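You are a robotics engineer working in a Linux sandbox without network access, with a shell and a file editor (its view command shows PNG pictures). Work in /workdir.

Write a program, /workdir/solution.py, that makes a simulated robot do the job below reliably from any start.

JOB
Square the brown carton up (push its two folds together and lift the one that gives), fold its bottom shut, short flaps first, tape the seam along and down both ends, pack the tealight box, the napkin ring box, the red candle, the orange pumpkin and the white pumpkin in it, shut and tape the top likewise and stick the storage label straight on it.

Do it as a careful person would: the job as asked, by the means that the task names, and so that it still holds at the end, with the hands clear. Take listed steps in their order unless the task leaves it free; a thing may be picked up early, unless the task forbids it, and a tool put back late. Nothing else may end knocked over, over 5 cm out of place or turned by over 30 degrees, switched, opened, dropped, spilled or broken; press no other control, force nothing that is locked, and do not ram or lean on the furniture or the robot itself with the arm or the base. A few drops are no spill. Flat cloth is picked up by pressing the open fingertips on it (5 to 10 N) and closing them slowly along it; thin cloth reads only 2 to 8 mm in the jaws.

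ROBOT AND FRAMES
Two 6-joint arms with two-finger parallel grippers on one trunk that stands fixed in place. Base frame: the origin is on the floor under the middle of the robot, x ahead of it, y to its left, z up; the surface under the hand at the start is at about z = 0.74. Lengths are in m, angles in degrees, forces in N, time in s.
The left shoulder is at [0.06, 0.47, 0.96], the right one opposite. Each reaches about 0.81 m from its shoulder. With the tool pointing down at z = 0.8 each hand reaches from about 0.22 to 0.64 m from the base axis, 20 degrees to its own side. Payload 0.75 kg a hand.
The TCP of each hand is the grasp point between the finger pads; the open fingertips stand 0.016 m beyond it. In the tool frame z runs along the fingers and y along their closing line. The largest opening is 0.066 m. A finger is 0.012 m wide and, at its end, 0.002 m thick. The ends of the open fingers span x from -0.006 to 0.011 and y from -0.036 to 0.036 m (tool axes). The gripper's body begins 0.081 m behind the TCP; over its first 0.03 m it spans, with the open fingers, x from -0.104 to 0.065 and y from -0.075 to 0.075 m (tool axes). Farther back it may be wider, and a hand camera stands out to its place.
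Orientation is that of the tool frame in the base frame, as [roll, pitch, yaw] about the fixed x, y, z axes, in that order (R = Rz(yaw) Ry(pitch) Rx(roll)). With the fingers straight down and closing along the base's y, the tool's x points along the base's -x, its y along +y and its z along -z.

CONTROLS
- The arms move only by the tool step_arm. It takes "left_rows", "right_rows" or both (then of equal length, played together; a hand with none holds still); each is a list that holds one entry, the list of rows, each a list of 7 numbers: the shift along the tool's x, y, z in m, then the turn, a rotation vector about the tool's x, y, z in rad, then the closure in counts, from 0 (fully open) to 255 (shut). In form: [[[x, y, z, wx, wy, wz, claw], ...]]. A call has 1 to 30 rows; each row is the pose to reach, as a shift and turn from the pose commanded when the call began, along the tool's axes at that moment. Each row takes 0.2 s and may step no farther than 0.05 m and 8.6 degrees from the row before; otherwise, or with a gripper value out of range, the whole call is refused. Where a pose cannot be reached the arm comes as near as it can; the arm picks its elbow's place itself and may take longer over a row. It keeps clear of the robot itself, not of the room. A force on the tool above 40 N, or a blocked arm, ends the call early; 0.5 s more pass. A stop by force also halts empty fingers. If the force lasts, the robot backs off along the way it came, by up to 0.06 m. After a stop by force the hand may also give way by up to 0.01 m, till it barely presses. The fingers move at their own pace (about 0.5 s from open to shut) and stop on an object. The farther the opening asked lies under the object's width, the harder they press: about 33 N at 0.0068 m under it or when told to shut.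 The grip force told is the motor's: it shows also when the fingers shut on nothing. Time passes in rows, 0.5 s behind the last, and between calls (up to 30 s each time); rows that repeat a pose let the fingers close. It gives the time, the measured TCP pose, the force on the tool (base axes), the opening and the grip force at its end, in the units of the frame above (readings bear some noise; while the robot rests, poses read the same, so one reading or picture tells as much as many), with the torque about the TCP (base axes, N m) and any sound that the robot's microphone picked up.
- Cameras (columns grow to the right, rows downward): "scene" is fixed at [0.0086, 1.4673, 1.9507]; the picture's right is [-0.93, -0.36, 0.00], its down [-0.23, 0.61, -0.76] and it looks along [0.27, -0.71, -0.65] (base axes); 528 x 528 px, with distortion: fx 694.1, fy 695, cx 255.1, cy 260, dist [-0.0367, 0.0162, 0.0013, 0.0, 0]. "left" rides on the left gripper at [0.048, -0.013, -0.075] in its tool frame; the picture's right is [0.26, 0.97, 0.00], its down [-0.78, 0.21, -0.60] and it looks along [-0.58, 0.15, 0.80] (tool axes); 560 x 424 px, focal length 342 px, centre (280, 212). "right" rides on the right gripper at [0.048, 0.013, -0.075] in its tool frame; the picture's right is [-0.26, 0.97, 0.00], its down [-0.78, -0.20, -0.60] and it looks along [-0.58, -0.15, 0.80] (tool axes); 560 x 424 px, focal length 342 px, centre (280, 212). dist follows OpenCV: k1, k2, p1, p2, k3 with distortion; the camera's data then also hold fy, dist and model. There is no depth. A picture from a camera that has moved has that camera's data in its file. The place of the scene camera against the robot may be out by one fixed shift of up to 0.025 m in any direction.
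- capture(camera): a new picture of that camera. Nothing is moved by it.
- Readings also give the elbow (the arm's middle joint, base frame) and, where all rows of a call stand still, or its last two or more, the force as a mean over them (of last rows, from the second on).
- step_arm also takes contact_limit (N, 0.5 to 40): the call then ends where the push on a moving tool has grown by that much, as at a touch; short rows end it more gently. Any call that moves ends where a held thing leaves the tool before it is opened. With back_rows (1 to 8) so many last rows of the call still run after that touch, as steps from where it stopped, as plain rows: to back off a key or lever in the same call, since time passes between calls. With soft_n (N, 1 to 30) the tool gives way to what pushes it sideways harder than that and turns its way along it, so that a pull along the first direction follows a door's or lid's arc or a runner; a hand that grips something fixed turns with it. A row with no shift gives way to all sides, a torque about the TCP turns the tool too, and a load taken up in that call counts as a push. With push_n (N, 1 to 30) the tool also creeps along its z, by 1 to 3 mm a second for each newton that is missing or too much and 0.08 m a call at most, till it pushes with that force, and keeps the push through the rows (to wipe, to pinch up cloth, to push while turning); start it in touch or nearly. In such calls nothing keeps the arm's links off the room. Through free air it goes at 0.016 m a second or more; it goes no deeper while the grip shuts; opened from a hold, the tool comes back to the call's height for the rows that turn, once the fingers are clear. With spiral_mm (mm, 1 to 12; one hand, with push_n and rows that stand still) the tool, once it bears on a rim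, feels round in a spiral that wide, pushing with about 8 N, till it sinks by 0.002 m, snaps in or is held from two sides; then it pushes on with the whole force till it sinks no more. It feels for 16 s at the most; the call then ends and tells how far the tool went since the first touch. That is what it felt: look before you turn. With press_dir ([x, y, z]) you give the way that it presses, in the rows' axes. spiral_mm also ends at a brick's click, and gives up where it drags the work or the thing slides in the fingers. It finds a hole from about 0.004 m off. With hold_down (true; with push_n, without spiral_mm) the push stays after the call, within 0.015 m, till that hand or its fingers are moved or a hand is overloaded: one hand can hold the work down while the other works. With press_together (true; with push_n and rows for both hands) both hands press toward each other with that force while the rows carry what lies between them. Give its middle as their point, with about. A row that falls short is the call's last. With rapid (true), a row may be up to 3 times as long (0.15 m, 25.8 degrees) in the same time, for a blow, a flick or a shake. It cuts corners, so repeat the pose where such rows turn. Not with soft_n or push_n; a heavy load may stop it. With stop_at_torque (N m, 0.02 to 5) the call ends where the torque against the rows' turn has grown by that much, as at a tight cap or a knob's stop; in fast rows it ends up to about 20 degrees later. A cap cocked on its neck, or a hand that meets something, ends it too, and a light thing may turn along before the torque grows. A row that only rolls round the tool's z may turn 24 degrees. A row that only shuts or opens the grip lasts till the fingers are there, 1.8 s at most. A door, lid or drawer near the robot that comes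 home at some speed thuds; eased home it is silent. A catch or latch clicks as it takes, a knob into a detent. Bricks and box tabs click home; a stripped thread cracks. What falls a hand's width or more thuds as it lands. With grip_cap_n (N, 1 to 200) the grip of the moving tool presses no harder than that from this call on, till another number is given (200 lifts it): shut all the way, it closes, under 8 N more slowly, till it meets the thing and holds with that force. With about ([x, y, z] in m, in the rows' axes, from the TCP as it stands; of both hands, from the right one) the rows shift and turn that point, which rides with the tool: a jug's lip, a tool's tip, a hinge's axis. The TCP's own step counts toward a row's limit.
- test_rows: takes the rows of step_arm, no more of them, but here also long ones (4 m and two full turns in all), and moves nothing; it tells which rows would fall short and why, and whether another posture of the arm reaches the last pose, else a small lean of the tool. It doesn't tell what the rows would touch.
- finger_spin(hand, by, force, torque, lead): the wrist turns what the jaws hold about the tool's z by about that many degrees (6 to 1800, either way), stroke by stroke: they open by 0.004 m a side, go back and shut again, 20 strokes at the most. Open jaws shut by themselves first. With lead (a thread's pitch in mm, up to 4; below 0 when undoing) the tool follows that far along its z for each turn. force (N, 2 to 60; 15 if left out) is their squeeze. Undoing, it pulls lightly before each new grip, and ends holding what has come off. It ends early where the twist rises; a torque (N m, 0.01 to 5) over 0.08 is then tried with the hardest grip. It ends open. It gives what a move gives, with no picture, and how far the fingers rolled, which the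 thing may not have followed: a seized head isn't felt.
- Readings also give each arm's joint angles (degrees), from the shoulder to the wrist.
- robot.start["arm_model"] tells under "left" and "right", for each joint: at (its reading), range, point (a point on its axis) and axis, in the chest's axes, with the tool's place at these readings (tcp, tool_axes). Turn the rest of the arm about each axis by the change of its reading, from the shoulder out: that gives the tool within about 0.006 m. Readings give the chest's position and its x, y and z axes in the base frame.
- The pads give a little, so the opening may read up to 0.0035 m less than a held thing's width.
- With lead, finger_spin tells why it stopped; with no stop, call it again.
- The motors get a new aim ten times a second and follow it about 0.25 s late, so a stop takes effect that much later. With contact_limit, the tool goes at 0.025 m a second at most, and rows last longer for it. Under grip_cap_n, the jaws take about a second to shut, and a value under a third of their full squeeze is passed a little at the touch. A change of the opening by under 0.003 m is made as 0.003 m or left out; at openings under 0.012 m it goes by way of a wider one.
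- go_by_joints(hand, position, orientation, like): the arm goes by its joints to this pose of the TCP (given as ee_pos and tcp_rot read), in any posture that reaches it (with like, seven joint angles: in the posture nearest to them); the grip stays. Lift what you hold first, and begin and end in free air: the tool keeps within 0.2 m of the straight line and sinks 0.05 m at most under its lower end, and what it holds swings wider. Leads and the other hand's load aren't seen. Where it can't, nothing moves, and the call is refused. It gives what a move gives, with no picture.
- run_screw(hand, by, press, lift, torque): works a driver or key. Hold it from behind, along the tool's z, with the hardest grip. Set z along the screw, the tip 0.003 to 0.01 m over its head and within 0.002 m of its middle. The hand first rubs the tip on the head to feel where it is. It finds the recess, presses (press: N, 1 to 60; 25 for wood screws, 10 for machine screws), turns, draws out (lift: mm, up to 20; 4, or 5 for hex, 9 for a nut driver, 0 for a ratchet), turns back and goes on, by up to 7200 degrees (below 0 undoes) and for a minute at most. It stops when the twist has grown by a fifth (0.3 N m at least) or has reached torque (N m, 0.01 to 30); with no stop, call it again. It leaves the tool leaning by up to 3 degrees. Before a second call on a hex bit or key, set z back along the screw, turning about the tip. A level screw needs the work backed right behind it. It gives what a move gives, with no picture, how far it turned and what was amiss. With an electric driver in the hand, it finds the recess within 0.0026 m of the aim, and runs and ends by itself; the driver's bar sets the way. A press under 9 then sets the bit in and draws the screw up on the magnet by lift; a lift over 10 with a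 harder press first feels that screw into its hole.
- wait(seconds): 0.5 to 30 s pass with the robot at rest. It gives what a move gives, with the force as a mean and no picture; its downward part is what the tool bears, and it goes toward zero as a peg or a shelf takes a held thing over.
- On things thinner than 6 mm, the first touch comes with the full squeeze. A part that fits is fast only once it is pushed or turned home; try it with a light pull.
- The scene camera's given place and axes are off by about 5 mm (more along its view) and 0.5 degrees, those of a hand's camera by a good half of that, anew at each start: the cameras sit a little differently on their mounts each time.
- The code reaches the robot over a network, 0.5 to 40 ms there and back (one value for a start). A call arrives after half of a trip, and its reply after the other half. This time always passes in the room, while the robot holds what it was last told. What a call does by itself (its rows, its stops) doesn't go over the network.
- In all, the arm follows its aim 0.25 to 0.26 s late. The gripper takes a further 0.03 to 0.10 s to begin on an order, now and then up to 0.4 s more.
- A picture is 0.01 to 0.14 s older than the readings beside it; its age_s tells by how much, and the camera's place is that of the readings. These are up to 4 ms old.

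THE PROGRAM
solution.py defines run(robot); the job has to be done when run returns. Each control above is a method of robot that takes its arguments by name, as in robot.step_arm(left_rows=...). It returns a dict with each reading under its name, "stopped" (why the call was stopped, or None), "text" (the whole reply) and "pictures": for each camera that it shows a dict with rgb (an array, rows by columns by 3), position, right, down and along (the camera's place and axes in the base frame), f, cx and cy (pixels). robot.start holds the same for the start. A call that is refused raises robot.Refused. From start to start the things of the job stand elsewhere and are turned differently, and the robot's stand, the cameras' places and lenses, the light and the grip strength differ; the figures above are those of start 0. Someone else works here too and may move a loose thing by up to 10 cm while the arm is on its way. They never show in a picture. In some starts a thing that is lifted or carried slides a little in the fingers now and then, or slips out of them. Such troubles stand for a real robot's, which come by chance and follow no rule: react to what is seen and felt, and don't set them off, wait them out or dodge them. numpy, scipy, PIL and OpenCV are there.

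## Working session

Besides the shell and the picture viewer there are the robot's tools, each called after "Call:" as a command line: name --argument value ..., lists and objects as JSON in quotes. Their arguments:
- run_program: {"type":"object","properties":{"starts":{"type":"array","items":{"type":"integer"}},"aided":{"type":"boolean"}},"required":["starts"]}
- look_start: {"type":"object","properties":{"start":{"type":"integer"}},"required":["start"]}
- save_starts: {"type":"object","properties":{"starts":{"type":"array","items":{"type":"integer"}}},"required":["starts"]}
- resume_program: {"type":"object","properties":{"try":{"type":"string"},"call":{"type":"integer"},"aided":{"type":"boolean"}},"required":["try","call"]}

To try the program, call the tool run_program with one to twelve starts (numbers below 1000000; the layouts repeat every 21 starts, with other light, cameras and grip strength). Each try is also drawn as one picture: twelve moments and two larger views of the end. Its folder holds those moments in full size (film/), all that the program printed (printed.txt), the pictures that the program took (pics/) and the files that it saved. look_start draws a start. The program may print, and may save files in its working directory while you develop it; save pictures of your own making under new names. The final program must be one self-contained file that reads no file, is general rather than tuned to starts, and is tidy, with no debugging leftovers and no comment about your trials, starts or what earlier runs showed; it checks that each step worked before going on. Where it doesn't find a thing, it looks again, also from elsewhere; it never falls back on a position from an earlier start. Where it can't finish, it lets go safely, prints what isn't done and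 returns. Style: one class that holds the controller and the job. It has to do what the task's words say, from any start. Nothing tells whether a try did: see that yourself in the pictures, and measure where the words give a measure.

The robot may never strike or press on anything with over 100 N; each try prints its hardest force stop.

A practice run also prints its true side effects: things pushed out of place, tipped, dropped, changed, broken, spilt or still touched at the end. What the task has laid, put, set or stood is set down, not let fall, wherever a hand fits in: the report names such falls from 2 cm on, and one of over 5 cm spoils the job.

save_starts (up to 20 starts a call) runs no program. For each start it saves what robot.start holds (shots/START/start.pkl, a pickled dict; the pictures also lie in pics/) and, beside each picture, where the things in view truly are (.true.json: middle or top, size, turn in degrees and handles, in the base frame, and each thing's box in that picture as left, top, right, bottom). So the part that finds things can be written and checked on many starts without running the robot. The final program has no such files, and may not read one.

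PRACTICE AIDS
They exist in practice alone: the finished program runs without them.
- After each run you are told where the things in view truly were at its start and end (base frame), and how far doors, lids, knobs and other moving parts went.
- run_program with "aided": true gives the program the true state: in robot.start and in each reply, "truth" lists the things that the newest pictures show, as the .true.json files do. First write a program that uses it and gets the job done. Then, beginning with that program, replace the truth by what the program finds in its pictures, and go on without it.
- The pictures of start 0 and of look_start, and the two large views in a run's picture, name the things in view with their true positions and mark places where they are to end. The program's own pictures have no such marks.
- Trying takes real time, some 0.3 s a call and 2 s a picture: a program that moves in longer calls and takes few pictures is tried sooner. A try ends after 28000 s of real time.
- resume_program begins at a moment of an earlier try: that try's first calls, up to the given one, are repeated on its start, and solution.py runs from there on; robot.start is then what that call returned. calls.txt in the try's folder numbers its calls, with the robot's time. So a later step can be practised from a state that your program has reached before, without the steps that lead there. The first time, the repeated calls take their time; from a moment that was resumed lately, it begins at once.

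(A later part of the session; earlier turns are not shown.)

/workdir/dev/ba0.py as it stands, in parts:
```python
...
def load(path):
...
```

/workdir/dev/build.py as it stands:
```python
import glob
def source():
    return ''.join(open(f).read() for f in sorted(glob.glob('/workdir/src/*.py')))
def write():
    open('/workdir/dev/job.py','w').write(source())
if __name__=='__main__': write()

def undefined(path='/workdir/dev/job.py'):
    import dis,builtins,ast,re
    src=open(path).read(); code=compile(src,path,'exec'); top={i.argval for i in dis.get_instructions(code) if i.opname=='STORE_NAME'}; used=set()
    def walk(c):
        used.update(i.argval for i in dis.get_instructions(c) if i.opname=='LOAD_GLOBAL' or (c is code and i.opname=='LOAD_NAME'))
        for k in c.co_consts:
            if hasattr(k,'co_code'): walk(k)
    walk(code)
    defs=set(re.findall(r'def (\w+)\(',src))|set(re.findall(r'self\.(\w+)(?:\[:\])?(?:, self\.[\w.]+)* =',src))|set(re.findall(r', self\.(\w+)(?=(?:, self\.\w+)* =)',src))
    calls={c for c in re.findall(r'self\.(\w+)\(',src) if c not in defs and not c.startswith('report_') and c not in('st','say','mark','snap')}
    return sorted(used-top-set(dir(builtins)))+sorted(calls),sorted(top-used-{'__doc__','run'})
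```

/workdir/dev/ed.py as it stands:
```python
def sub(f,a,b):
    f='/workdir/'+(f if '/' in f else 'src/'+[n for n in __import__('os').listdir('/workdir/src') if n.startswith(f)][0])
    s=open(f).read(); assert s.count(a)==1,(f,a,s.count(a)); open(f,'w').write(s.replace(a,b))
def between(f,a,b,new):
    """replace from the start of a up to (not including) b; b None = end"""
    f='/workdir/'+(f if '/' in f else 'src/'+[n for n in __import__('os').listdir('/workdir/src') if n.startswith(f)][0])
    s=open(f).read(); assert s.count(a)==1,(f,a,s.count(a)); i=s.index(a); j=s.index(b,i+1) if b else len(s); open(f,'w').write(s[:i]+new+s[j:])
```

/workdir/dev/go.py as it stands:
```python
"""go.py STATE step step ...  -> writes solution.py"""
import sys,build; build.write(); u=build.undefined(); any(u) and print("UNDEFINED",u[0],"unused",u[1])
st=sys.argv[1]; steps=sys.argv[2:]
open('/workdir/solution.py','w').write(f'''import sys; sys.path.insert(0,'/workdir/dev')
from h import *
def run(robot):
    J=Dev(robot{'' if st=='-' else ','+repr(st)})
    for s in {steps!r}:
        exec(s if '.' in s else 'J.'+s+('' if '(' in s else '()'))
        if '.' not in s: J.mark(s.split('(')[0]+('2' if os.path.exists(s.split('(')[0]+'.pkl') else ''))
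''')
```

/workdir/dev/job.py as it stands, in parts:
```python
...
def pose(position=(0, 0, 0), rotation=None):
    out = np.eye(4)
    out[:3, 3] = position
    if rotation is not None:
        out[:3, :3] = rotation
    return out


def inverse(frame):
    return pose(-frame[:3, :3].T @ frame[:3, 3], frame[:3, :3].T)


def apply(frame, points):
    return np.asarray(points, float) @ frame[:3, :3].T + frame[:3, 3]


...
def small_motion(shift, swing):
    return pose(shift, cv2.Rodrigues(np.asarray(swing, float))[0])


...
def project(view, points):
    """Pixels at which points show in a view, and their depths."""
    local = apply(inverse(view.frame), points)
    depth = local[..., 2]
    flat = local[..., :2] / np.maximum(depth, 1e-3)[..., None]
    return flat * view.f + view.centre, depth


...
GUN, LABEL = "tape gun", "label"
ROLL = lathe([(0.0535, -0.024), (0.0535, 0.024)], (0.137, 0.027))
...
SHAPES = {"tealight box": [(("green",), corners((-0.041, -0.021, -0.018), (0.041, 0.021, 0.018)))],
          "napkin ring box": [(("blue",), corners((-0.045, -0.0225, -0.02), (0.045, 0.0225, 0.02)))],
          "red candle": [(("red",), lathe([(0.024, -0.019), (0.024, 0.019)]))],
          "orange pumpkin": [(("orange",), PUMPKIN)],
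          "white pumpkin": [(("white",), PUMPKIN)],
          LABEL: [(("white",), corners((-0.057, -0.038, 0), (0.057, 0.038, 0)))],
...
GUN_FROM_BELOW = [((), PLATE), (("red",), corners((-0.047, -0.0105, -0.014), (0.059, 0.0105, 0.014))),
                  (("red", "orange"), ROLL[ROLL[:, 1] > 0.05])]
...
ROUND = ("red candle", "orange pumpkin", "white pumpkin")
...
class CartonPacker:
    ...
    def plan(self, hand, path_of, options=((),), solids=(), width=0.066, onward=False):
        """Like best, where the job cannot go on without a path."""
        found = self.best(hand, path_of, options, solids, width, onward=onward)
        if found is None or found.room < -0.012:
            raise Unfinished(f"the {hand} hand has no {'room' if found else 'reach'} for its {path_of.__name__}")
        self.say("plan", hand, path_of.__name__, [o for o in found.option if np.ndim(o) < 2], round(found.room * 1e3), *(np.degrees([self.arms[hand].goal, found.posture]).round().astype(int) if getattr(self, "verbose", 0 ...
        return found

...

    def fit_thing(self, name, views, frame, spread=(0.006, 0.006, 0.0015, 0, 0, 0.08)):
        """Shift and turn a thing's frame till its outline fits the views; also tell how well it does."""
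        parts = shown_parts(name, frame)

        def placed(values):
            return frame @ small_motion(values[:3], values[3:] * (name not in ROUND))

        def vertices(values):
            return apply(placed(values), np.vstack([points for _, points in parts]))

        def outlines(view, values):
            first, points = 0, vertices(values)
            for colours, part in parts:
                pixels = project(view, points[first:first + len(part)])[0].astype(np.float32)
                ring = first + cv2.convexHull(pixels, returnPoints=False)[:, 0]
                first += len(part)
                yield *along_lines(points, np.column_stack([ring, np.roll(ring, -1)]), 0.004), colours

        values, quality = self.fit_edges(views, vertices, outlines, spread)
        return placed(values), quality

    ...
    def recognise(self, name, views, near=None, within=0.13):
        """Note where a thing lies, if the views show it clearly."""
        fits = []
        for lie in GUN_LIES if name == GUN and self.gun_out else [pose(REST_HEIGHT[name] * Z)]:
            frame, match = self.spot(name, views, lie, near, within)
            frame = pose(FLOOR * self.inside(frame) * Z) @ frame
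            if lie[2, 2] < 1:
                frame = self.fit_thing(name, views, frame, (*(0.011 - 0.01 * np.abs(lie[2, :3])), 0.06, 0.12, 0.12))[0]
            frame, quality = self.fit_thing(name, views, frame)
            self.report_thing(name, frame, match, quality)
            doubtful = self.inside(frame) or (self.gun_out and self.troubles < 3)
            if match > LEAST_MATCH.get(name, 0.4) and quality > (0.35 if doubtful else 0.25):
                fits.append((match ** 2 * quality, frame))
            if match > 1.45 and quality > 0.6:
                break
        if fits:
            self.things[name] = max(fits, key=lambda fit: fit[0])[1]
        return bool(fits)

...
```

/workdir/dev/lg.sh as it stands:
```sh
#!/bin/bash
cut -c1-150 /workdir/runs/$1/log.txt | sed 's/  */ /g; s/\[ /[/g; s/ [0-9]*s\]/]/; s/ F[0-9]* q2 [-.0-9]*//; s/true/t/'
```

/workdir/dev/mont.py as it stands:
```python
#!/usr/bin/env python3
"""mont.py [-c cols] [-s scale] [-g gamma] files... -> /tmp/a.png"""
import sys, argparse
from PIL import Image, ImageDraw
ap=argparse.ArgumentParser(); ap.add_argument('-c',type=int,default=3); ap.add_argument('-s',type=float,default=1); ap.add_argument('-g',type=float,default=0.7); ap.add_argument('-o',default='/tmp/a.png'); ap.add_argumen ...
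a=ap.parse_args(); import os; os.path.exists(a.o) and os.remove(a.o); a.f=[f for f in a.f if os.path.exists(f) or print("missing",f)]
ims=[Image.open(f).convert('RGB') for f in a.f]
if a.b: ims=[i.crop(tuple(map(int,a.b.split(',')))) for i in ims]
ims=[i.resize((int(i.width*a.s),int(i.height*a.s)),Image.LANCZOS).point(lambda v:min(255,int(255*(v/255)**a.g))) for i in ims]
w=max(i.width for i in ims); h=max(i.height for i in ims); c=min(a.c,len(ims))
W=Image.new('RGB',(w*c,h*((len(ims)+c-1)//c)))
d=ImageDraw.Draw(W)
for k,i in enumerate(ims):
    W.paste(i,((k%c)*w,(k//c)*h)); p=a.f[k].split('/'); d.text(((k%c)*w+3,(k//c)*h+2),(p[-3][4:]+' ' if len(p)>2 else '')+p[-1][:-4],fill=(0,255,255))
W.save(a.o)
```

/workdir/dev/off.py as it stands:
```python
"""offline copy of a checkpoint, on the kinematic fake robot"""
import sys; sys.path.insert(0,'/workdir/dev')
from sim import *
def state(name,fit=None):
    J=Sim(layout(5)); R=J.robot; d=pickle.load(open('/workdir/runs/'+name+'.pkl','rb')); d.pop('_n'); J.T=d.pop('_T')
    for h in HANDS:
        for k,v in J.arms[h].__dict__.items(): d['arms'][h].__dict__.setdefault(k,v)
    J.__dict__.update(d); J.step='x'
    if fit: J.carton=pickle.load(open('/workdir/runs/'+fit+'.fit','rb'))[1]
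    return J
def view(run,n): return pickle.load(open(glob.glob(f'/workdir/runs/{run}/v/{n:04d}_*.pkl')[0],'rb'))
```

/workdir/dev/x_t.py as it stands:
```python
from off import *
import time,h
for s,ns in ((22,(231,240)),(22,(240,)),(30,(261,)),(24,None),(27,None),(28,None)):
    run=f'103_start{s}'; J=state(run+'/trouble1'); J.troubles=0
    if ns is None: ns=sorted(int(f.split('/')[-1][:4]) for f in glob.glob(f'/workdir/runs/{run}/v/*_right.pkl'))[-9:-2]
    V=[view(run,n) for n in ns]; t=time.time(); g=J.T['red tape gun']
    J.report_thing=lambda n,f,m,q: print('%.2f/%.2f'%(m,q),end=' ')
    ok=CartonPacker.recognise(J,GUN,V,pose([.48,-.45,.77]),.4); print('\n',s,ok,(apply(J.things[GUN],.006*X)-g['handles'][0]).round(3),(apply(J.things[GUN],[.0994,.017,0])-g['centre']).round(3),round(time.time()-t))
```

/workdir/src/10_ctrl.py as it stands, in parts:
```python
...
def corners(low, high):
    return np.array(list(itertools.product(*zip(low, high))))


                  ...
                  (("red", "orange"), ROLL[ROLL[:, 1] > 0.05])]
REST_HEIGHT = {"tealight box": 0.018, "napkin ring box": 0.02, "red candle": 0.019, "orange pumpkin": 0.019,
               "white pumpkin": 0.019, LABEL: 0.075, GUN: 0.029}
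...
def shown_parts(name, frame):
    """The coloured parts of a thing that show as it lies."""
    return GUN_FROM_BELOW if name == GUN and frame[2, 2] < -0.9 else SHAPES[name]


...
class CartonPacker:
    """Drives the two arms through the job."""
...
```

```bash
cd /workdir/dev && cat >> off.py <<'E'
def eyes(name):
    """checkpoint with the real perception"""
    J=CartonPacker.__new__(CartonPacker); d=pickle.load(open('/workdir/runs/'+name+'.pkl','rb')); J.__dict__.update(d); J.T=d['_T']; J.say=print; return J
E
sed -i 's/J=state(run/J=eyes(run/' x_t.py; python3 x_t.py
```

```text
1.25/0.16 1.02/0.15 1.24/0.30 1.26/0.32 1.43/0.32 1.24/0.17 1.08/0.16 1.33/0.26 1.47/0.30 Traceback (most recent call last):
  File "/workdir/dev/x_t.py", line 8, in <module>
    ok=CartonPacker.recognise(J,GUN,V,pose([.48,-.45,.77]),.4); print('\n',s,ok,(apply(J.things[GUN],.006*X)-g['handles'][0]).round(3),(apply(J.things[GUN],[.0994,.017,0])-g['centre']).round(3),round(time.time()-t))
                                                                                       ~~~~~~~~^^^^^
KeyError: 'tape gun'
```

```bash
cd /workdir/dev && cat > x_t.py <<'E'
from off import *
import time,h
ims=[]
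for s,ns in ((22,(231,240)),(22,(231,)),(30,(261,)),(24,None),(27,None),(28,None)):
    run=f'103_start{s}'; J=eyes(run+'/trouble1'); J.troubles=3
    if ns is None: ns=sorted(int(f.split('/')[-1][:4]) for f in glob.glob(f'/workdir/runs/{run}/v/*_right.pkl'))[-8:-2]
    V=[view(run,n) for n in ns]; t=time.time(); g=J.T['red tape gun']
    J.report_thing=lambda n,f,m,q: print('%.2f/%.2f'%(m,q),end=' ')
    ok=CartonPacker.recognise(J,GUN,V,pose([.48,-.45,.77]),.45); G=J.things[GUN]; print('\n',s,ok,(apply(G,.006*X)-g['handles'][0]).round(3),(apply(G,[.0994,.017,0])-g['centre']).round(3),round(time.time()-t))
    if len(ns)<3:
      for v in V:
        im=np.ascontiguousarray(v.rgb[...,::-1]); im[~v.clear]//=2
        for _,p in SHAPES[GUN]: cv2.polylines(im,[cv2.convexHull(project(v,apply(G,p))[0].round().astype(np.int32))],True,(255,255,0))
        ims.append(im)
cv2.imwrite('/tmp/a.png',cv2.resize(np.hstack(ims),None,fx=.6,fy=.6,interpolation=cv2.INTER_AREA))
E
python3 x_t.py
```

```text
1.25/0.15 1.01/0.14 1.25/0.31 1.26/0.30 1.43/0.29 1.23/0.17 1.09/0.18 1.33/0.29 1.46/0.28 
 22 True [-0.017  0.017 -0.081] [ 0.124 -0.007 -0.016] 11
1.23/0.16 1.06/0.12 1.29/0.36 1.31/0.35 1.42/0.35 1.24/0.23 1.14/0.20 1.26/0.43 1.47/0.32 
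 22 True [ 0.017 -0.008  0.026] [ 0.12  -0.011  0.03 ] 9
0.98/0.12 0.99/0.18 1.05/0.17 1.10/0.23 0.88/0.15 0.87/0.38 1.12/0.30 1.19/0.35 1.18/0.70 
 30 True [-0.003 -0.003  0.001] [-0.005 -0.003  0.004] 9
1.07/0.24 1.10/0.25 1.38/0.34 1.48/0.66 
 24 True [-0.002 -0.004  0.002] [-0.003 -0.004  0.005] 7
0.72/0.12 1.49/0.51 0.69/0.20 0.76/0.11 0.69/0.09 0.57/0.15 1.23/0.19 0.62/0.11 0.62/0.08 
 27 True [ 0.006 -0.02   0.   ] [ 0.007 -0.022 -0.031] 12
0.73/0.14 1.56/0.48 0.80/0.11 0.83/0.08 0.73/0.09 0.59/0.14 1.29/0.13 0.70/0.09 0.66/0.10 
 28 True [ 0.002 -0.004 -0.002] [ 0.004 -0.004 -0.006] 15
```

View /tmp/a.png

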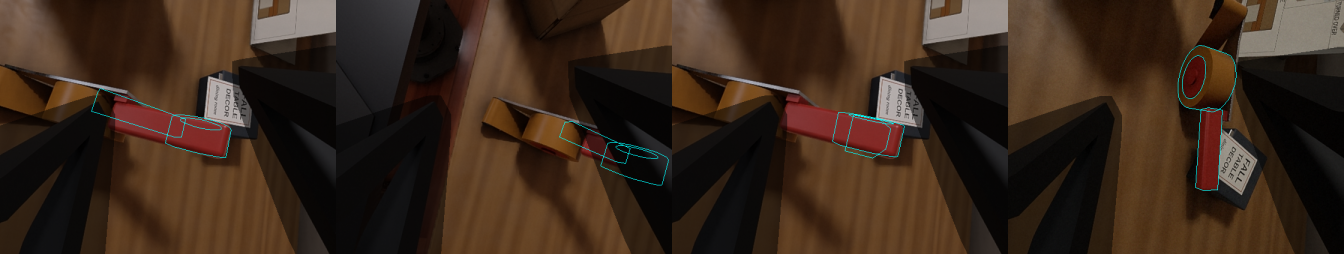

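```bash
cd /workdir/dev && python3 - <<'E'
from ed import *
sub('10','''REST_HEIGHT = {''','''GUN_ON_EDGE = [SHAPES[GUN][0], (("orange",), ROLL), (("orange",), corners((0.15, -0.04, -0.024), (0.25, -0.026, 0.024)))]
REST_HEIGHT = {''')
sub('10','''    return GUN_FROM_BELOW if name == GUN and frame[2, 2] < -0.9 else SHAPES[name]
''','''    if name == GUN and frame[2, 2] < 0.5:
        return GUN_FROM_BELOW if frame[2, 2] < -0.5 else GUN_ON_EDGE
    return SHAPES[name]
''')
E
grep -n "shown_parts" ../src/*.py | cut -c1-120; python3 build.py; python3 x_t.py
```

```text
../src/10_ctrl.py:175:def shown_parts(name, frame):
../src/30_see.py:45:        parts = [(colours, points @ lie[:3, :3].T) for colours, points in shown_parts(name, lie) if 
../src/30_see.py:137:        parts = shown_parts(name, frame)
1.25/0.15 1.01/0.14 1.15/0.31 1.15/0.28 1.50/0.45 1.23/0.17 1.09/0.18 1.35/0.35 1.37/0.30 
 22 True [-0.008 -0.004  0.012] [-0.007 -0.004  0.011] 12
1.23/0.16 1.06/0.12 0.84/0.34 0.92/0.38 1.10/0.54 1.24/0.23 1.14/0.20 0.91/0.35 0.99/0.36 
 22 True [-0.011 -0.004  0.014] [-0.006 -0.004  0.011] 10
0.98/0.12 0.99/0.18 1.05/0.19 1.12/0.29 0.95/0.19 0.87/0.38 1.12/0.30 1.26/0.31 1.14/0.55 
 30 True [-0.004 -0.003  0.001] [-0.006 -0.003  0.005] 10
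1.07/0.24 1.10/0.25 1.49/0.40 1.50/0.55 0.89/0.13 0.74/0.17 0.99/0.14 1.24/0.31 1.09/0.33 
 24 True [-0.002 -0.004  0.001] [-0.003 -0.004  0.004] 16
0.72/0.12 1.49/0.51 0.60/0.13 0.58/0.11 0.44/0.08 0.57/0.15 1.23/0.40 0.53/0.06 0.52/0.09 
 27 True [ 0.006 -0.02   0.   ] [ 0.007 -0.022 -0.031] 13
0.73/0.14 1.56/0.48 0.68/0.16 0.69/0.10 0.45/0.12 0.59/0.14 1.29/0.24 0.52/0.08 0.45/0.12 
 28 True [ 0.002 -0.004 -0.002] [ 0.004 -0.004 -0.006] 15
```

```bash
cd /workdir/dev && python3 - <<'E'
from ed import *
sub('30','''spread=(0.006, 0.006, 0.0015, 0, 0, 0.08)):
        """Shift and turn a thing's frame till its outline fits the views; also tell how well it does."""''','''spread=(0.006, 0.006, 0.0015, 0, 0, 0.08), lie=np.eye(4)):
        """Shift and turn a thing, in the axes of what it lies on, till its outline fits the views; also tell how well it does."""''')
sub('30','''            return frame @ small_motion(values[:3], values[3:] * (name not in ROUND))''','''            return frame @ inverse(lie) @ small_motion(values[:3], values[3:] * (name not in ROUND)) @ lie''')
sub('35','''                frame = self.fit_thing(name, views, frame, (*(0.011 - 0.01 * np.abs(lie[2, :3])), 0.06, 0.12, 0.12))[0]
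            frame, quality = self.fit_thing(name, views, frame)''','''                frame = self.fit_thing(name, views, frame, (0.011, 0.011, 0.001, 0.06, 0.06, 0.12), lie)[0]
            frame, quality = self.fit_thing(name, views, frame, lie=lie)''')
E
grep -n "def fit_thing" sim.py; python3 build.py; python3 x_t.py | grep -v /; python3 go.py - 'import x_drag; x_drag.test(J,5)'; cat > dr.sh <<'E'
for d in $(ls -dv ../runs/$1_*); do echo == $d; sh lg.sh $(basename $d) | sed -n '/DROP 0/,$p'| grep -E "DROP|RESULT|gun back|TROUBLE|plan.*(slide|dangle)" | grep -v "again[2]* dropped" | sed 's/a move fell short: stopped in //; s/np.int64//; s/(array//; s/gun back/gb/; s/plan //; s/\(DROP .\).*/\1/; s/\(\.[0-9][0-9]\)[0-9]*/\1/g; s/.right., //; s/right //' | cut -c1-105 | tr '\n' '|'; echo; done
E
```

```text
 22 True [ 0.001 -0.005  0.003] [-0.003 -0.004  0.005] 12
 22 True [-0.012 -0.003  0.004] [-0.007 -0.003  0.001] 10
 30 True [-0.003 -0.004  0.001] [-0.005 -0.004  0.004] 10
 24 True [-0.001 -0.004  0.   ] [-0.002 -0.004  0.005] 16
 27 True [ 0.002 -0.004  0.002] [ 0.003 -0.003 -0.006] 13
 28 True [ 0.002 -0.004 -0.002] [ 0.004 -0.004 -0.006] 15
```

Call:
run_program --starts '[22,24,27,30]' --aided true

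```text
start 22: the program ran to its end; ended at 1080 s after 502 calls; force stops 10, the hardest at 62 N; side effects: tape gun is still touched; picture: runs/104_start22/film.png
truly, at the start (base frame, m): brown carton middle [0.45, 0.085, 0.742], turned -90.0 degrees; tealight box middle [0.555, 0.48, 0.758], turned -160.0 degrees; brown carton inside top [0.4, 0.085, 0.828], turned -90.0 degrees; napkin ring box middle [0.46, 0.36, 0.76], turned 80.0 degrees; red candle middle [0.641, 0.157, 0.761], turned 159.0 degrees; orange pumpkin middle [0.371, 0.466, 0.762], turned -78.0 degrees; white pumpkin middle [0.514, 0.253, 0.762], turned 175.0 degrees; storage label middle [0.675, -0.34, 0.815], turned -90.0 degrees; brown carton back bottom flap middle [0.351, -0.085, 0.752], turned to 0.0 degrees (shut 90.0, open 0.0); brown carton back wall middle [0.45, -0.085, 0.752], turned to 178.0 degrees (shut 90.0, open 0.0); brown carton front bottom flap middle [0.351, 0.085, 0.742], turned to 0.0 degrees (shut 90.0, open 0.0); brown carton left bottom flap middle [0.355, 0.12, 0.749], turned to 0.0 degrees (shut 90.0, open 0.0); brown carton left wall middle [0.45, 0.12, 0.749], turned to 2.0 degrees (shut 90.0, open 0.0); brown carton back top flap middle [0.549, -0.085, 0.752], turned to 0.0 degrees (shut 90.0, open 0.0); brown carton front top flap middle [0.549, 0.085, 0.742], turned to 0.0 degrees (shut 90.0, open 0.0); brown carton left top flap middle [0.545, 0.12, 0.749], turned to 0.0 degrees (shut 90.0, open 0.0)
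truly, at the end (base frame, m): brown carton middle [0.296, -0.083, 0.881], turned -59.0 degrees; tealight box middle [0.555, 0.48, 0.758], turned -160.0 degrees; napkin ring box middle [0.46, 0.36, 0.76], turned 80.0 degrees; red candle middle [0.641, 0.157, 0.761], turned 159.0 degrees; orange pumpkin middle [0.371, 0.466, 0.762], turned -78.0 degrees; white pumpkin middle [0.514, 0.253, 0.762], turned 175.0 degrees; storage label middle [0.675, -0.34, 0.815], turned -90.0 degrees; red tape gun middle [0.272, -0.421, 0.785], turned 159.0 degrees; brown carton left bottom flap middle [0.331, 0.026, 0.934], turned to 88.9 degrees (shut 90.0, open 0.0); brown carton front bottom flap middle [0.326, -0.065, 0.963], turned to 53.0 degrees (shut 90.0, open 0.0); brown carton left wall middle [0.31, 0.064, 0.881], turned to 87.7 degrees (shut 90.0, open 0.0); brown carton back bottom flap middle [0.419, -0.017, 0.964], turned to 51.5 degrees (shut 90.0, open 0.0); brown carton right bottom flap middle [0.414, -0.108, 0.934], turned to 88.9 degrees (shut 90.0, open 0.0); brown carton right top flap middle [0.434, -0.145, 0.787], turned to 1.2 degrees (shut 90.0, open 0.0); brown carton right wall middle [0.435, -0.146, 0.881], turned to 87.7 degrees (shut 90.0, open 0.0); brown carton back wall middle [0.448, 0.0, 0.881], turned to 92.3 degrees (shut 90.0, open 0.0)
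truly, parts that move: brown carton back bottom flap turns from 90 (shut) to 0 (open) degrees: 0 at the start, -0.2 to 90.3 on the way, 51.5 at the end; brown carton back wall turns from 90 (shut) to 0 (open) degrees: 178 at the start, 46 to 178 on the way, 92.3 at the end; brown carton front bottom flap turns from 90 (shut) to 0 (open) degrees: 0 at the start, 0 to 90.3 on the way, 53 at the end; brown carton left bottom flap turns from 90 (shut) to 0 (open) degrees: 0 at the start, 0 to 128.9 on the way, 88.9 at the end; brown carton left wall turns from 90 (shut) to 0 (open) degrees: 2 at the start, 2 to 134 on the way, 87.7 at the end; brown carton back top flap turns from 90 (shut) to 0 (open) degrees: 0 at the start, -0.1 to 1 on the way, 1 at the end; brown carton front top flap turns from 90 (shut) to 0 (open) degrees: 0 at the start, -0.1 to 1.9 on the way, 1.4 at the end; brown carton left top flap turns from 90 (shut) to 0 (open) degrees: 0 at the start, 0 to 0 on the way, 0 at the end
The carton is packed, taped and labelled.

start 24: the program crashed; ended at 449 s after 252 calls; force stops 0; side effects: none; picture: runs/104_start24/film.png
truly, at the start (base frame, m): brown carton middle [0.466, -0.002, 0.742], turned -89.0 degrees; tealight box middle [0.663, 0.127, 0.758], turned 75.0 degrees; brown carton inside top [0.416, -0.003, 0.828], turned -89.0 degrees; napkin ring box middle [0.313, 0.279, 0.76], turned -95.0 degrees; red candle middle [0.636, 0.271, 0.761], turned -51.0 degrees; orange pumpkin middle [0.439, 0.178, 0.762], turned 4.0 degrees; white pumpkin middle [0.523, 0.253, 0.762], turned 107.0 degrees; storage label middle [0.777, -0.422, 0.815], turned -63.0 degrees; brown carton back bottom flap middle [0.371, -0.173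, 0.752], turned to 0.0 degrees (shut 90.0, open 0.0); brown carton front bottom flap middle [0.367, -0.004, 0.742], turned to 0.0 degrees (shut 90.0, open 0.0); brown carton left bottom flap middle [0.37, 0.032, 0.749], turned to 0.0 degrees (shut 90.0, open 0.0); brown carton right bottom flap middle [0.375, -0.208, 0.745], turned to -0.0 degrees (shut 90.0, open 0.0); brown carton back wall middle [0.47, -0.171, 0.752], turned to 178.0 degrees (shut 90.0, open 0.0); brown carton left wall middle [0.465, 0.034, 0.749], turned to 2.0 degrees (shut 90.0, open 0.0); brown carton right wall middle [0.47, -0.207, 0.745], turned to 2.0 degrees (shut 90.0, open 0.0); brown carton left top flap middle [0.56, 0.036, 0.749], turned to 0.0 degrees (shut 90.0, open 0.0)
truly, at the end (base frame, m): brown carton middle [0.313, -0.107, 0.881], turned -53.0 degrees; tealight box middle [0.663, 0.127, 0.758], turned 75.0 degrees; napkin ring box middle [0.313, 0.279, 0.76], turned -95.0 degrees; red candle middle [0.636, 0.271, 0.761], turned -51.0 degrees; orange pumpkin middle [0.439, 0.178, 0.762], turned 4.0 degrees; white pumpkin middle [0.523, 0.253, 0.762], turned 107.0 degrees; storage label middle [0.777, -0.422, 0.815], turned -63.0 degrees; red tape gun middle [0.674, -0.36, 0.803], turned 127.0 degrees; label feeder middle [0.8, -0.411, 0.777], turned -63.0 degrees; brown carton right wall middle [0.457, -0.155, 0.881], turned to 88.3 degrees (shut 90.0, open 0.0); brown carton right bottom flap middle [0.432, -0.119, 0.934], turned to 88.7 degrees (shut 90.0, open 0.0); brown carton left wall middle [0.311, 0.041, 0.881], turned to 88.3 degrees (shut 90.0, open 0.0); brown carton right top flap middle [0.457, -0.155, 0.787], turned to -0.0 degrees (shut 90.0, open 0.0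); brown carton left bottom flap middle [0.336, 0.005, 0.934], turned to 88.8 degrees (shut 90.0, open 0.0)
truly, parts that move: brown carton back bottom flap turns from 90 (shut) to 0 (open) degrees: 0 at the start, -0.3 to 90.3 on the way, 51.6 at the end; brown carton front bottom flap turns from 90 (shut) to 0 (open) degrees: 0 at the start, 0 to 90.3 on the way, 53.2 at the end; brown carton left bottom flap turns from 90 (shut) to 0 (open) degrees: 0 at the start, 0 to 133.1 on the way, 88.8 at the end; brown carton right bottom flap turns from 90 (shut) to 0 (open) degrees: -0 at the start, -0 to 127.2 on the way, 88.7 at the end; brown carton back wall turns from 90 (shut) to 0 (open) degrees: 178 at the start, 46.2 to 178 on the way, 91.7 at the end; brown carton left wall turns from 90 (shut) to 0 (open) degrees: 2 at the start, 2 to 133.8 on the way, 88.3 at the end; brown carton right wall turns from 90 (shut) to 0 (open) degrees: 2 at the start, 2 to 133.8 on the way, 88.3 at the end; brown carton left top flap turns from 90 (shut) to 0 (open) degrees: 0 at the start, 0 to 0 on the way, -0 at the end
ges/numpy/_core/fromnumeric.py", line 3557, in ndim
    return a.ndim
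           ^^^^^^
AttributeError: 'tuple' object has no attribute 'ndim'

During handling of the above exception, another exception occurred:

Traceback (most recent call last):
  File "solution.py", line 6, in run
    exec(s if '.' in s else 'J.'+s+('' if '(' in s else '()'))
    ~~~~^^^^^^^^^^^^^^^^^^^^^^^^^^^^^^^^^^^^^^^^^^^^^^^^^^^^^^
  File "<string>", line 1, in <module>
  File "/workdir/dev/x_drag.py", line 17, in test
    ok=J.attempt(again); J.say('RESULT',k,ok)
  File "/workdir/dev/h.py", line 87, in attempt
    ok=super().attempt(step,*d)
  File "/workdir/dev/job.py", line 2498, in attempt
    step(*details)
    ~~~~^^^^^^^^^^
  File "/workdir/dev/x_drag.py", line 16, in again
    J.see_seam(); J.tidy_gun()
                  ~~~~~~~~~~^^
  File "/workdir/dev/job.py", line 1842, in tidy_gun
    self.drag_gun()
    ~~~~~~~~~~~~~^^
  File "/workdir/dev/job.py", line 1878, in drag_gun
    path = self.begin(hand, slide, options[hand], solids).path
           ~~~~~~~~~~^^^^^^^^^^^^^^^^^^^^^^^^^^^^^^^^^^^^
  File "/workdir/dev/job.py", line 870, in begin
    found = self.plan(hand, path_of, options, solids, width)
  File "/workdir/dev/h.py", line 102, in plan
    def plan(self,hand,path_of,options=((),),*a,**k): return super().plan(hand,path_of,getattr(self,'FORCE',{}).get(path_of.__name__,options),*a,**k)
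                                                             ~~~~~~~~~~~~^^^^^^^^^^^^^^^^^^^^^^^^^^^^^^^^^^^^^^^^^^^^^^^^^^^^^^^^^^^^^^^^^^^^^^^^^^^^
  File "/workdir/dev/job.py", line 865, in plan
    self.say("plan", hand, path_of.__name__, [o for o in found.option if np.ndim(o) < 2], round(found.room * 1e3), *(np.degrees([self.arms[hand].goal, found.posture]).round().astype(int) if getattr(self, "verbose", 0) else ()))
                                                                         ~~~~~~~^^^
ValueError: setting an array element with a sequence. The requested array has an inhomogeneous shape after 1 dimensions. The detected shape was (2,) + inhomogeneous part.

start 27: the program crashed; ended at 421 s after 227 calls; force stops 0; side effects: none; picture: runs/104_start27/film.png
truly, at the start (base frame, m): brown carton middle [0.419, 0.028, 0.742], turned -88.0 degrees; tealight box middle [0.494, 0.504, 0.758], turned -179.0 degrees; brown carton inside top [0.369, 0.026, 0.828], turned -88.0 degrees; napkin ring box middle [0.692, 0.147, 0.76], turned -78.0 degrees; red candle middle [0.472, 0.336, 0.761], turned -9.0 degrees; orange pumpkin middle [0.325, 0.465, 0.762], turned -76.0 degrees; white pumpkin middle [0.338, 0.261, 0.762], turned 51.0 degrees; storage label middle [0.675, -0.34, 0.815], turned -90.0 degrees; brown carton front bottom flap middle [0.32, 0.024, 0.742], turned to 0.0 degrees (shut 90.0, open 0.0); brown carton left bottom flap middle [0.322, 0.059, 0.749], turned to 0.0 degrees (shut 90.0, open 0.0); brown carton back bottom flap middle [0.326, -0.146, 0.752], turned to 0.0 degrees (shut 90.0, open 0.0); brown carton right bottom flap middle [0.332, -0.18, 0.745], turned to -0.0 degrees (shut 90.0, open 0.0);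 brown carton left wall middle [0.417, 0.063, 0.749], turned to 2.0 degrees (shut 90.0, open 0.0); brown carton back wall middle [0.425, -0.142, 0.752], turned to 178.0 degrees (shut 90.0, open 0.0); brown carton right wall middle [0.426, -0.177, 0.745], turned to 2.0 degrees (shut 90.0, open 0.0); brown carton left top flap middle [0.512, 0.067, 0.749], turned to 0.0 degrees (shut 90.0, open 0.0)
truly, at the end (base frame, m): brown carton middle [0.307, -0.102, 0.881], turned -55.0 degrees; tealight box middle [0.494, 0.504, 0.758], turned -179.0 degrees; napkin ring box middle [0.692, 0.147, 0.76], turned -78.0 degrees; red candle middle [0.472, 0.336, 0.761], turned -9.0 degrees; orange pumpkin middle [0.325, 0.465, 0.762], turned -76.0 degrees; white pumpkin middle [0.338, 0.261, 0.762], turned 51.0 degrees; storage label middle [0.675, -0.34, 0.815], turned -90.0 degrees; red tape gun middle [0.428, -0.386, 0.827], turned 123.0 degrees; brown carton right wall middle [0.451, -0.153, 0.881], turned to 87.7 degrees (shut 90.0, open 0.0); brown carton right bottom flap middle [0.427, -0.117, 0.934], turned to 88.9 degrees (shut 90.0, open 0.0); brown carton right top flap middle [0.45, -0.154, 0.787], turned to -0.0 degrees (shut 90.0, open 0.0); brown carton front bottom flap middle [0.335, -0.082, 0.963], turned to 53.3 degrees (shut 90.0, open 0.0); label feeder middle [0.701, -0.34, 0.777], turned -90.0 degrees; brown carton back bottom flap middle [0.425, -0.026, 0.964], turned to 51.7 degrees (shut 90.0, open 0.0); brown carton front top flap middle [0.308, -0.101, 0.783], turned to 1.4 degrees (shut 90.0, open 0.0); brown carton left wall middle [0.309, 0.045, 0.881], turned to 87.7 degrees (shut 90.0, open 0.0)
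truly, parts that move: brown carton front bottom flap turns from 90 (shut) to 0 (open) degrees: 0 at the start, 0 to 90.3 on the way, 53.3 at the end; brown carton left bottom flap turns from 90 (shut) to 0 (open) degrees: 0 at the start, 0 to 129 on the way, 88.9 at the end; brown carton back bottom flap turns from 90 (shut) to 0 (open) degrees: 0 at the start, -0.1 to 90.3 on the way, 51.7 at the end; brown carton right bottom flap turns from 90 (shut) to 0 (open) degrees: -0 at the start, -0 to 130.7 on the way, 88.9 at the end; brown carton left wall turns from 90 (shut) to 0 (open) degrees: 2 at the start, 2 to 133.5 on the way, 87.7 at the end; brown carton back wall turns from 90 (shut) to 0 (open) degrees: 178 at the start, 46.5 to 178 on the way, 92.3 at the end; brown carton right wall turns from 90 (shut) to 0 (open) degrees: 2 at the start, 2 to 133.5 on the way, 87.7 at the end; brown carton left top flap turns from 90 (shut) to 0 (open) degrees: 0 at the start, 0 to 0 on the way, -0 at the end
ges/numpy/_core/fromnumeric.py", line 3557, in ndim
    return a.ndim
           ^^^^^^
AttributeError: 'tuple' object has no attribute 'ndim'

During handling of the above exception, another exception occurred:

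Traceback (most recent call last):
  File "solution.py", line 6, in run
    exec(s if '.' in s else 'J.'+s+('' if '(' in s else '()'))
    ~~~~^^^^^^^^^^^^^^^^^^^^^^^^^^^^^^^^^^^^^^^^^^^^^^^^^^^^^^
  File "<string>", line 1, in <module>
  File "/workdir/dev/x_drag.py", line 17, in test
    ok=J.attempt(again); J.say('RESULT',k,ok)
  File "/workdir/dev/h.py", line 87, in attempt
    ok=super().attempt(step,*d)
  File "/workdir/dev/job.py", line 2498, in attempt
    step(*details)
    ~~~~^^^^^^^^^^
  File "/workdir/dev/x_drag.py", line 16, in again
    J.see_seam(); J.tidy_gun()
                  ~~~~~~~~~~^^
  File "/workdir/dev/job.py", line 1842, in tidy_gun
    self.drag_gun()
    ~~~~~~~~~~~~~^^
  File "/workdir/dev/job.py", line 1878, in drag_gun
    path = self.begin(hand, slide, options[hand], solids).path
           ~~~~~~~~~~^^^^^^^^^^^^^^^^^^^^^^^^^^^^^^^^^^^^
  File "/workdir/dev/job.py", line 870, in begin
    found = self.plan(hand, path_of, options, solids, width)
  File "/workdir/dev/h.py", line 102, in plan
    def plan(self,hand,path_of,options=((),),*a,**k): return super().plan(hand,path_of,getattr(self,'FORCE',{}).get(path_of.__name__,options),*a,**k)
                                                             ~~~~~~~~~~~~^^^^^^^^^^^^^^^^^^^^^^^^^^^^^^^^^^^^^^^^^^^^^^^^^^^^^^^^^^^^^^^^^^^^^^^^^^^^
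  File "/workdir/dev/job.py", line 865, in plan
    self.say("plan", hand, path_of.__name__, [o for o in found.option if np.ndim(o) < 2], round(found.room * 1e3), *(np.degrees([self.arms[hand].goal, found.posture]).round().astype(int) if getattr(self, "verbose", 0) else ()))
                                                                         ~~~~~~~^^^
ValueError: setting an array element with a sequence. The requested array has an inhomogeneous shape after 1 dimensions. The detected shape was (2,) + inhomogeneous part.

start 30: the program crashed; ended at 615 s after 313 calls; force stops 0; side effects: none; picture: runs/104_start30/film.png
truly, at the start (base frame, m): brown carton middle [0.483, 0.013, 0.742], turned -107.0 degrees; tealight box middle [0.65, 0.206, 0.758], turned -112.0 degrees; brown carton inside top [0.436, 0.028, 0.828], turned -107.0 degrees; napkin ring box middle [0.55, 0.242, 0.76], turned 53.0 degrees; red candle middle [0.406, 0.246, 0.761], turned -6.0 degrees; orange pumpkin middle [0.355, 0.376, 0.762], turned -130.0 degrees; white pumpkin middle [0.32, 0.218, 0.762], turned 137.0 degrees; storage label middle [0.669, -0.451, 0.815], turned -117.0 degrees; brown carton back bottom flap middle [0.338, -0.12, 0.752], turned to 0.0 degrees (shut 90.0, open 0.0); brown carton front bottom flap middle [0.389, 0.042, 0.742], turned to 0.0 degrees (shut 90.0, open 0.0); brown carton back wall middle [0.433, -0.149, 0.752], turned to 178.0 degrees (shut 90.0, open 0.0); brown carton left bottom flap middle [0.403, 0.075, 0.749], turned to 0.0 degrees (shut 90.0, open 0.0); brown carton left wall middle [0.493, 0.047, 0.749], turned to 2.0 degrees (shut 90.0, open 0.0); brown carton back top flap middle [0.527, -0.178, 0.752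], turned to 0.0 degrees (shut 90.0, open 0.0); brown carton front top flap middle [0.577, -0.016, 0.742], turned to 0.0 degrees (shut 90.0, open 0.0); brown carton left top flap middle [0.584, 0.019, 0.749], turned to 0.0 degrees (shut 90.0, open 0.0)
truly, at the end (base frame, m): brown carton middle [0.303, -0.103, 0.881], turned -52.0 degrees; tealight box middle [0.65, 0.206, 0.758], turned -112.0 degrees; brown carton inside top [0.372, -0.05, 0.931], turned -52.0 degrees; napkin ring box middle [0.55, 0.242, 0.76], turned 53.0 degrees; red candle middle [0.406, 0.246, 0.761], turned -6.0 degrees; orange pumpkin middle [0.355, 0.376, 0.762], turned -130.0 degrees; white pumpkin middle [0.32, 0.218, 0.762], turned 137.0 degrees; storage label middle [0.669, -0.451, 0.815], turned -117.0 degrees; red tape gun middle [0.597, -0.385, 0.769], turned 75.0 degrees; label feeder middle [0.692, -0.463, 0.777], turned -117.0 degrees; brown carton right wall middle [0.448, -0.146, 0.881], turned to 89.3 degrees (shut 90.0, open 0.0); brown carton right bottom flap middle [0.421, -0.112, 0.935], turned to 87.9 degrees (shut 90.0, open 0.0); brown carton left wall middle [0.297, 0.046, 0.881], turned to 89.3 degrees (shut 90.0, open 0.0); brown carton left bottom flap middle [0.323, 0.011, 0.935], turned to 88.0 degrees (shut 90.0, open 0.0); brown carton right top flap middle [0.447, -0.145, 0.787], turned to 0.9 degrees (shut 90.0, open 0.0)
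truly, parts that move: brown carton back bottom flap turns from 90 (shut) to 0 (open) degrees: 0 at the start, -0.4 to 90.3 on the way, 51.9 at the end; brown carton front bottom flap turns from 90 (shut) to 0 (open) degrees: 0 at the start, 0 to 90.3 on the way, 52.9 at the end; brown carton back wall turns from 90 (shut) to 0 (open) degrees: 178 at the start, 45 to 178 on the way, 90.7 at the end; brown carton left bottom flap turns from 90 (shut) to 0 (open) degrees: 0 at the start, 0 to 128.2 on the way, 88 at the end; brown carton left wall turns from 90 (shut) to 0 (open) degrees: 2 at the start, 2 to 135 on the way, 89.3 at the end; brown carton back top flap turns from 90 (shut) to 0 (open) degrees: 0 at the start, 0 to 1.4 on the way, 0.9 at the end; brown carton front top flap turns from 90 (shut) to 0 (open) degrees: 0 at the start, 0 to 1.3 on the way, 1.3 at the end; brown carton left top flap turns from 90 (shut) to 0 (open) degrees: 0 at the start, 0 to 0 on the way, 0 at the end
ges/numpy/_core/fromnumeric.py", line 3557, in ndim
    return a.ndim
           ^^^^^^
AttributeError: 'tuple' object has no attribute 'ndim'

During handling of the above exception, another exception occurred:

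Traceback (most recent call last):
  File "solution.py", line 6, in run
    exec(s if '.' in s else 'J.'+s+('' if '(' in s else '()'))
    ~~~~^^^^^^^^^^^^^^^^^^^^^^^^^^^^^^^^^^^^^^^^^^^^^^^^^^^^^^
  File "<string>", line 1, in <module>
  File "/workdir/dev/x_drag.py", line 17, in test
    ok=J.attempt(again); J.say('RESULT',k,ok)
  File "/workdir/dev/h.py", line 87, in attempt
    ok=super().attempt(step,*d)
  File "/workdir/dev/job.py", line 2498, in attempt
    step(*details)
    ~~~~^^^^^^^^^^
  File "/workdir/dev/x_drag.py", line 16, in again
    J.see_seam(); J.tidy_gun()
                  ~~~~~~~~~~^^
  File "/workdir/dev/job.py", line 1842, in tidy_gun
    self.drag_gun()
    ~~~~~~~~~~~~~^^
  File "/workdir/dev/job.py", line 1878, in drag_gun
    path = self.begin(hand, slide, options[hand], solids).path
           ~~~~~~~~~~^^^^^^^^^^^^^^^^^^^^^^^^^^^^^^^^^^^^
  File "/workdir/dev/job.py", line 870, in begin
    found = self.plan(hand, path_of, options, solids, width)
  File "/workdir/dev/h.py", line 102, in plan
    def plan(self,hand,path_of,options=((),),*a,**k): return super().plan(hand,path_of,getattr(self,'FORCE',{}).get(path_of.__name__,options),*a,**k)
                                                             ~~~~~~~~~~~~^^^^^^^^^^^^^^^^^^^^^^^^^^^^^^^^^^^^^^^^^^^^^^^^^^^^^^^^^^^^^^^^^^^^^^^^^^^^
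  File "/workdir/dev/job.py", line 865, in plan
    self.say("plan", hand, path_of.__name__, [o for o in found.option if np.ndim(o) < 2], round(found.room * 1e3), *(np.degrees([self.arms[hand].goal, found.posture]).round().astype(int) if getattr(self, "verbose", 0) else ()))
                                                                         ~~~~~~~^^^
ValueError: setting an array element with a sequence. The requested array has an inhomogeneous shape after 1 dimensions. The detected shape was (2,) + inhomogeneous part.
```

```bash
cd /workdir/dev && sh dr.sh 104
```

```text
== ../runs/104_start22
[212] DROP 0|[238] gb 0.19 179.13|[241] dangle [0, 0, 1, (0)] 12|[282] TROUBLE 2 again row 5 (hand): the force on the tool passed its limit at 51 N (the readings are from|[303] gb 0.12 139.69|[306] dangle [0, 0, 1, (0)] 4|[347] gb 0.21 149.15|[350] dangle [0, -30, 1, (14)] 4|[359] TROUBLE 3 again the fingers miss the tape gun @ again:16 tidy_gun:1841 turn_gun:1921 grasp:1292|[376] gb 0.20 149.65|[379] dangle [0, 0, 1, (14)] 5|[389] TROUBLE 4 again the fingers miss the tape gun @ again:16 tidy_gun:1841 turn_gun:1921 grasp:1292|[406] gb 0.20 149.46|[409] dangle [0, -30, 1, (14)] 5|[415] TROUBLE 5 again row 6 (hand): the force on the tool passed its limit at 40 N (the readings are from|[433] gb 0.20 149.32|[436] dangle [0, -30, 1, (14)] 4|[438] dangle [0, 0, 1, (14)] 4|[447] TROUBLE 6 again the fingers miss the tape gun @ again:16 tidy_gun:1841 turn_gun:1921 grasp:1292|[464] gb 0.20 148.40|[467] dangle [0, 0, 1, (14)] 4|[473] TROUBLE 7 again row 6 (hand): the force on the tool passed its limit at 40 N (the readings are from|[491] gb 0.20 147.81|[494] dangle [0, 0, 1, (0)] 4|[500] TROUBLE 8 again the fingers miss the tape gun @ again:16 tidy_gun:1841 turn_gun:1921 grasp:1292|[502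] RESULT 0 False|
== ../runs/104_start24
[228] DROP 0|[251] gb 0.21 133.58|
== ../runs/104_start27
[203] DROP 0|[226] gb 0.05 165.65|
== ../runs/104_start30
[199] DROP 0|[245] gb 0.05 178.18|[248] dangle [0, 0, 1, (0)] 15|[275] gb 0.00 1.54|[276] RESULT 0 True|[289] DROP 1|[312] gb 0.17 65.14|
```

```bash
cd /workdir/dev && python3 - <<'E'
from ed import *
sub('15','[o for o in found.option if np.ndim(o) < 2]','[o for o in found.option if isinstance(o, tuple) or np.ndim(o) < 2]')
E
sh lg.sh 104_start22 | sed -n '/DROP 0/,$p' | grep -E "see tape|grasp|!!" | awk '/see tape/{split($0,a,"q0."); if (substr(a[2],1,2)+0<36) next} {print}' | cut -c1-90 | sed 's/see tape gun //' | head -24 | tr '\n' '|'; python3 mont.py -c 4 -s 0.58 $(ls ../runs/104_start22/v/*_right.jpg | awk -F/ '{n=substr($NF,1,4)+0; if (n==238||n==303||n==347||n==350) print}')
```

```text
[213] !! step_arm None ['heard: thud']|[238] m1.21 q0.47 [0. -19. -2.] y-2|[241] m1.81 q0.53 [3. -10. -3.] y-2|[241] m1.20 q0.37 [1. -27. 69.] y-4|[243] m0.00 q0.76 [4. -12. -3.] y-0|[246] grasp tape gun 0.022 15.2|[260] !! step_arm stopped in row 4 (right hand): the force on the tool passed its limit at|[265] !! step_arm stopped in row 4 (right hand): the force on the tool passed its limit at|[268] !! step_arm stopped in row 5 (right hand): the force on the tool passed its limit at|[270] !! go_by_joints stopped (right hand): the held thing left the tool; the commanded po|[274] !! step_arm stopped in row 5 (right hand): the force on the tool passed its limit at|[277] !! step_arm stopped in row 5 (right hand): the force on the tool passed its limit at|[280] !! step_arm stopped in row 5 (right hand): the force on the tool passed its limit at|[300] m1.02 q0.42 [6. 10. -18.] y9|[300] m1.15 q0.57 [-3. 6. -5.] y1|[303] m1.48 q0.52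 [-3. 6. -4.] y2|[306] m1.38 q0.58 [-3. 5. -4.] y0|[308] m0.00 q0.75 [-2. 0. -4.] y0|[312] grasp tape gun 0.0338 15.4|[328] !! step_arm stopped in row 4 (right hand): the force on the tool passed its limit at|[331] !! step_arm stopped in row 5 (right hand): the force on the tool passed its limit at|[339] !! step_arm None ["right hand out of reach, approached as far as the arm can: row 1 |[344] m1.32 q0.43 [5. -9. -3.] y-0|[344] m0.95 q0.37 [4. -2. 50.] y0|
```

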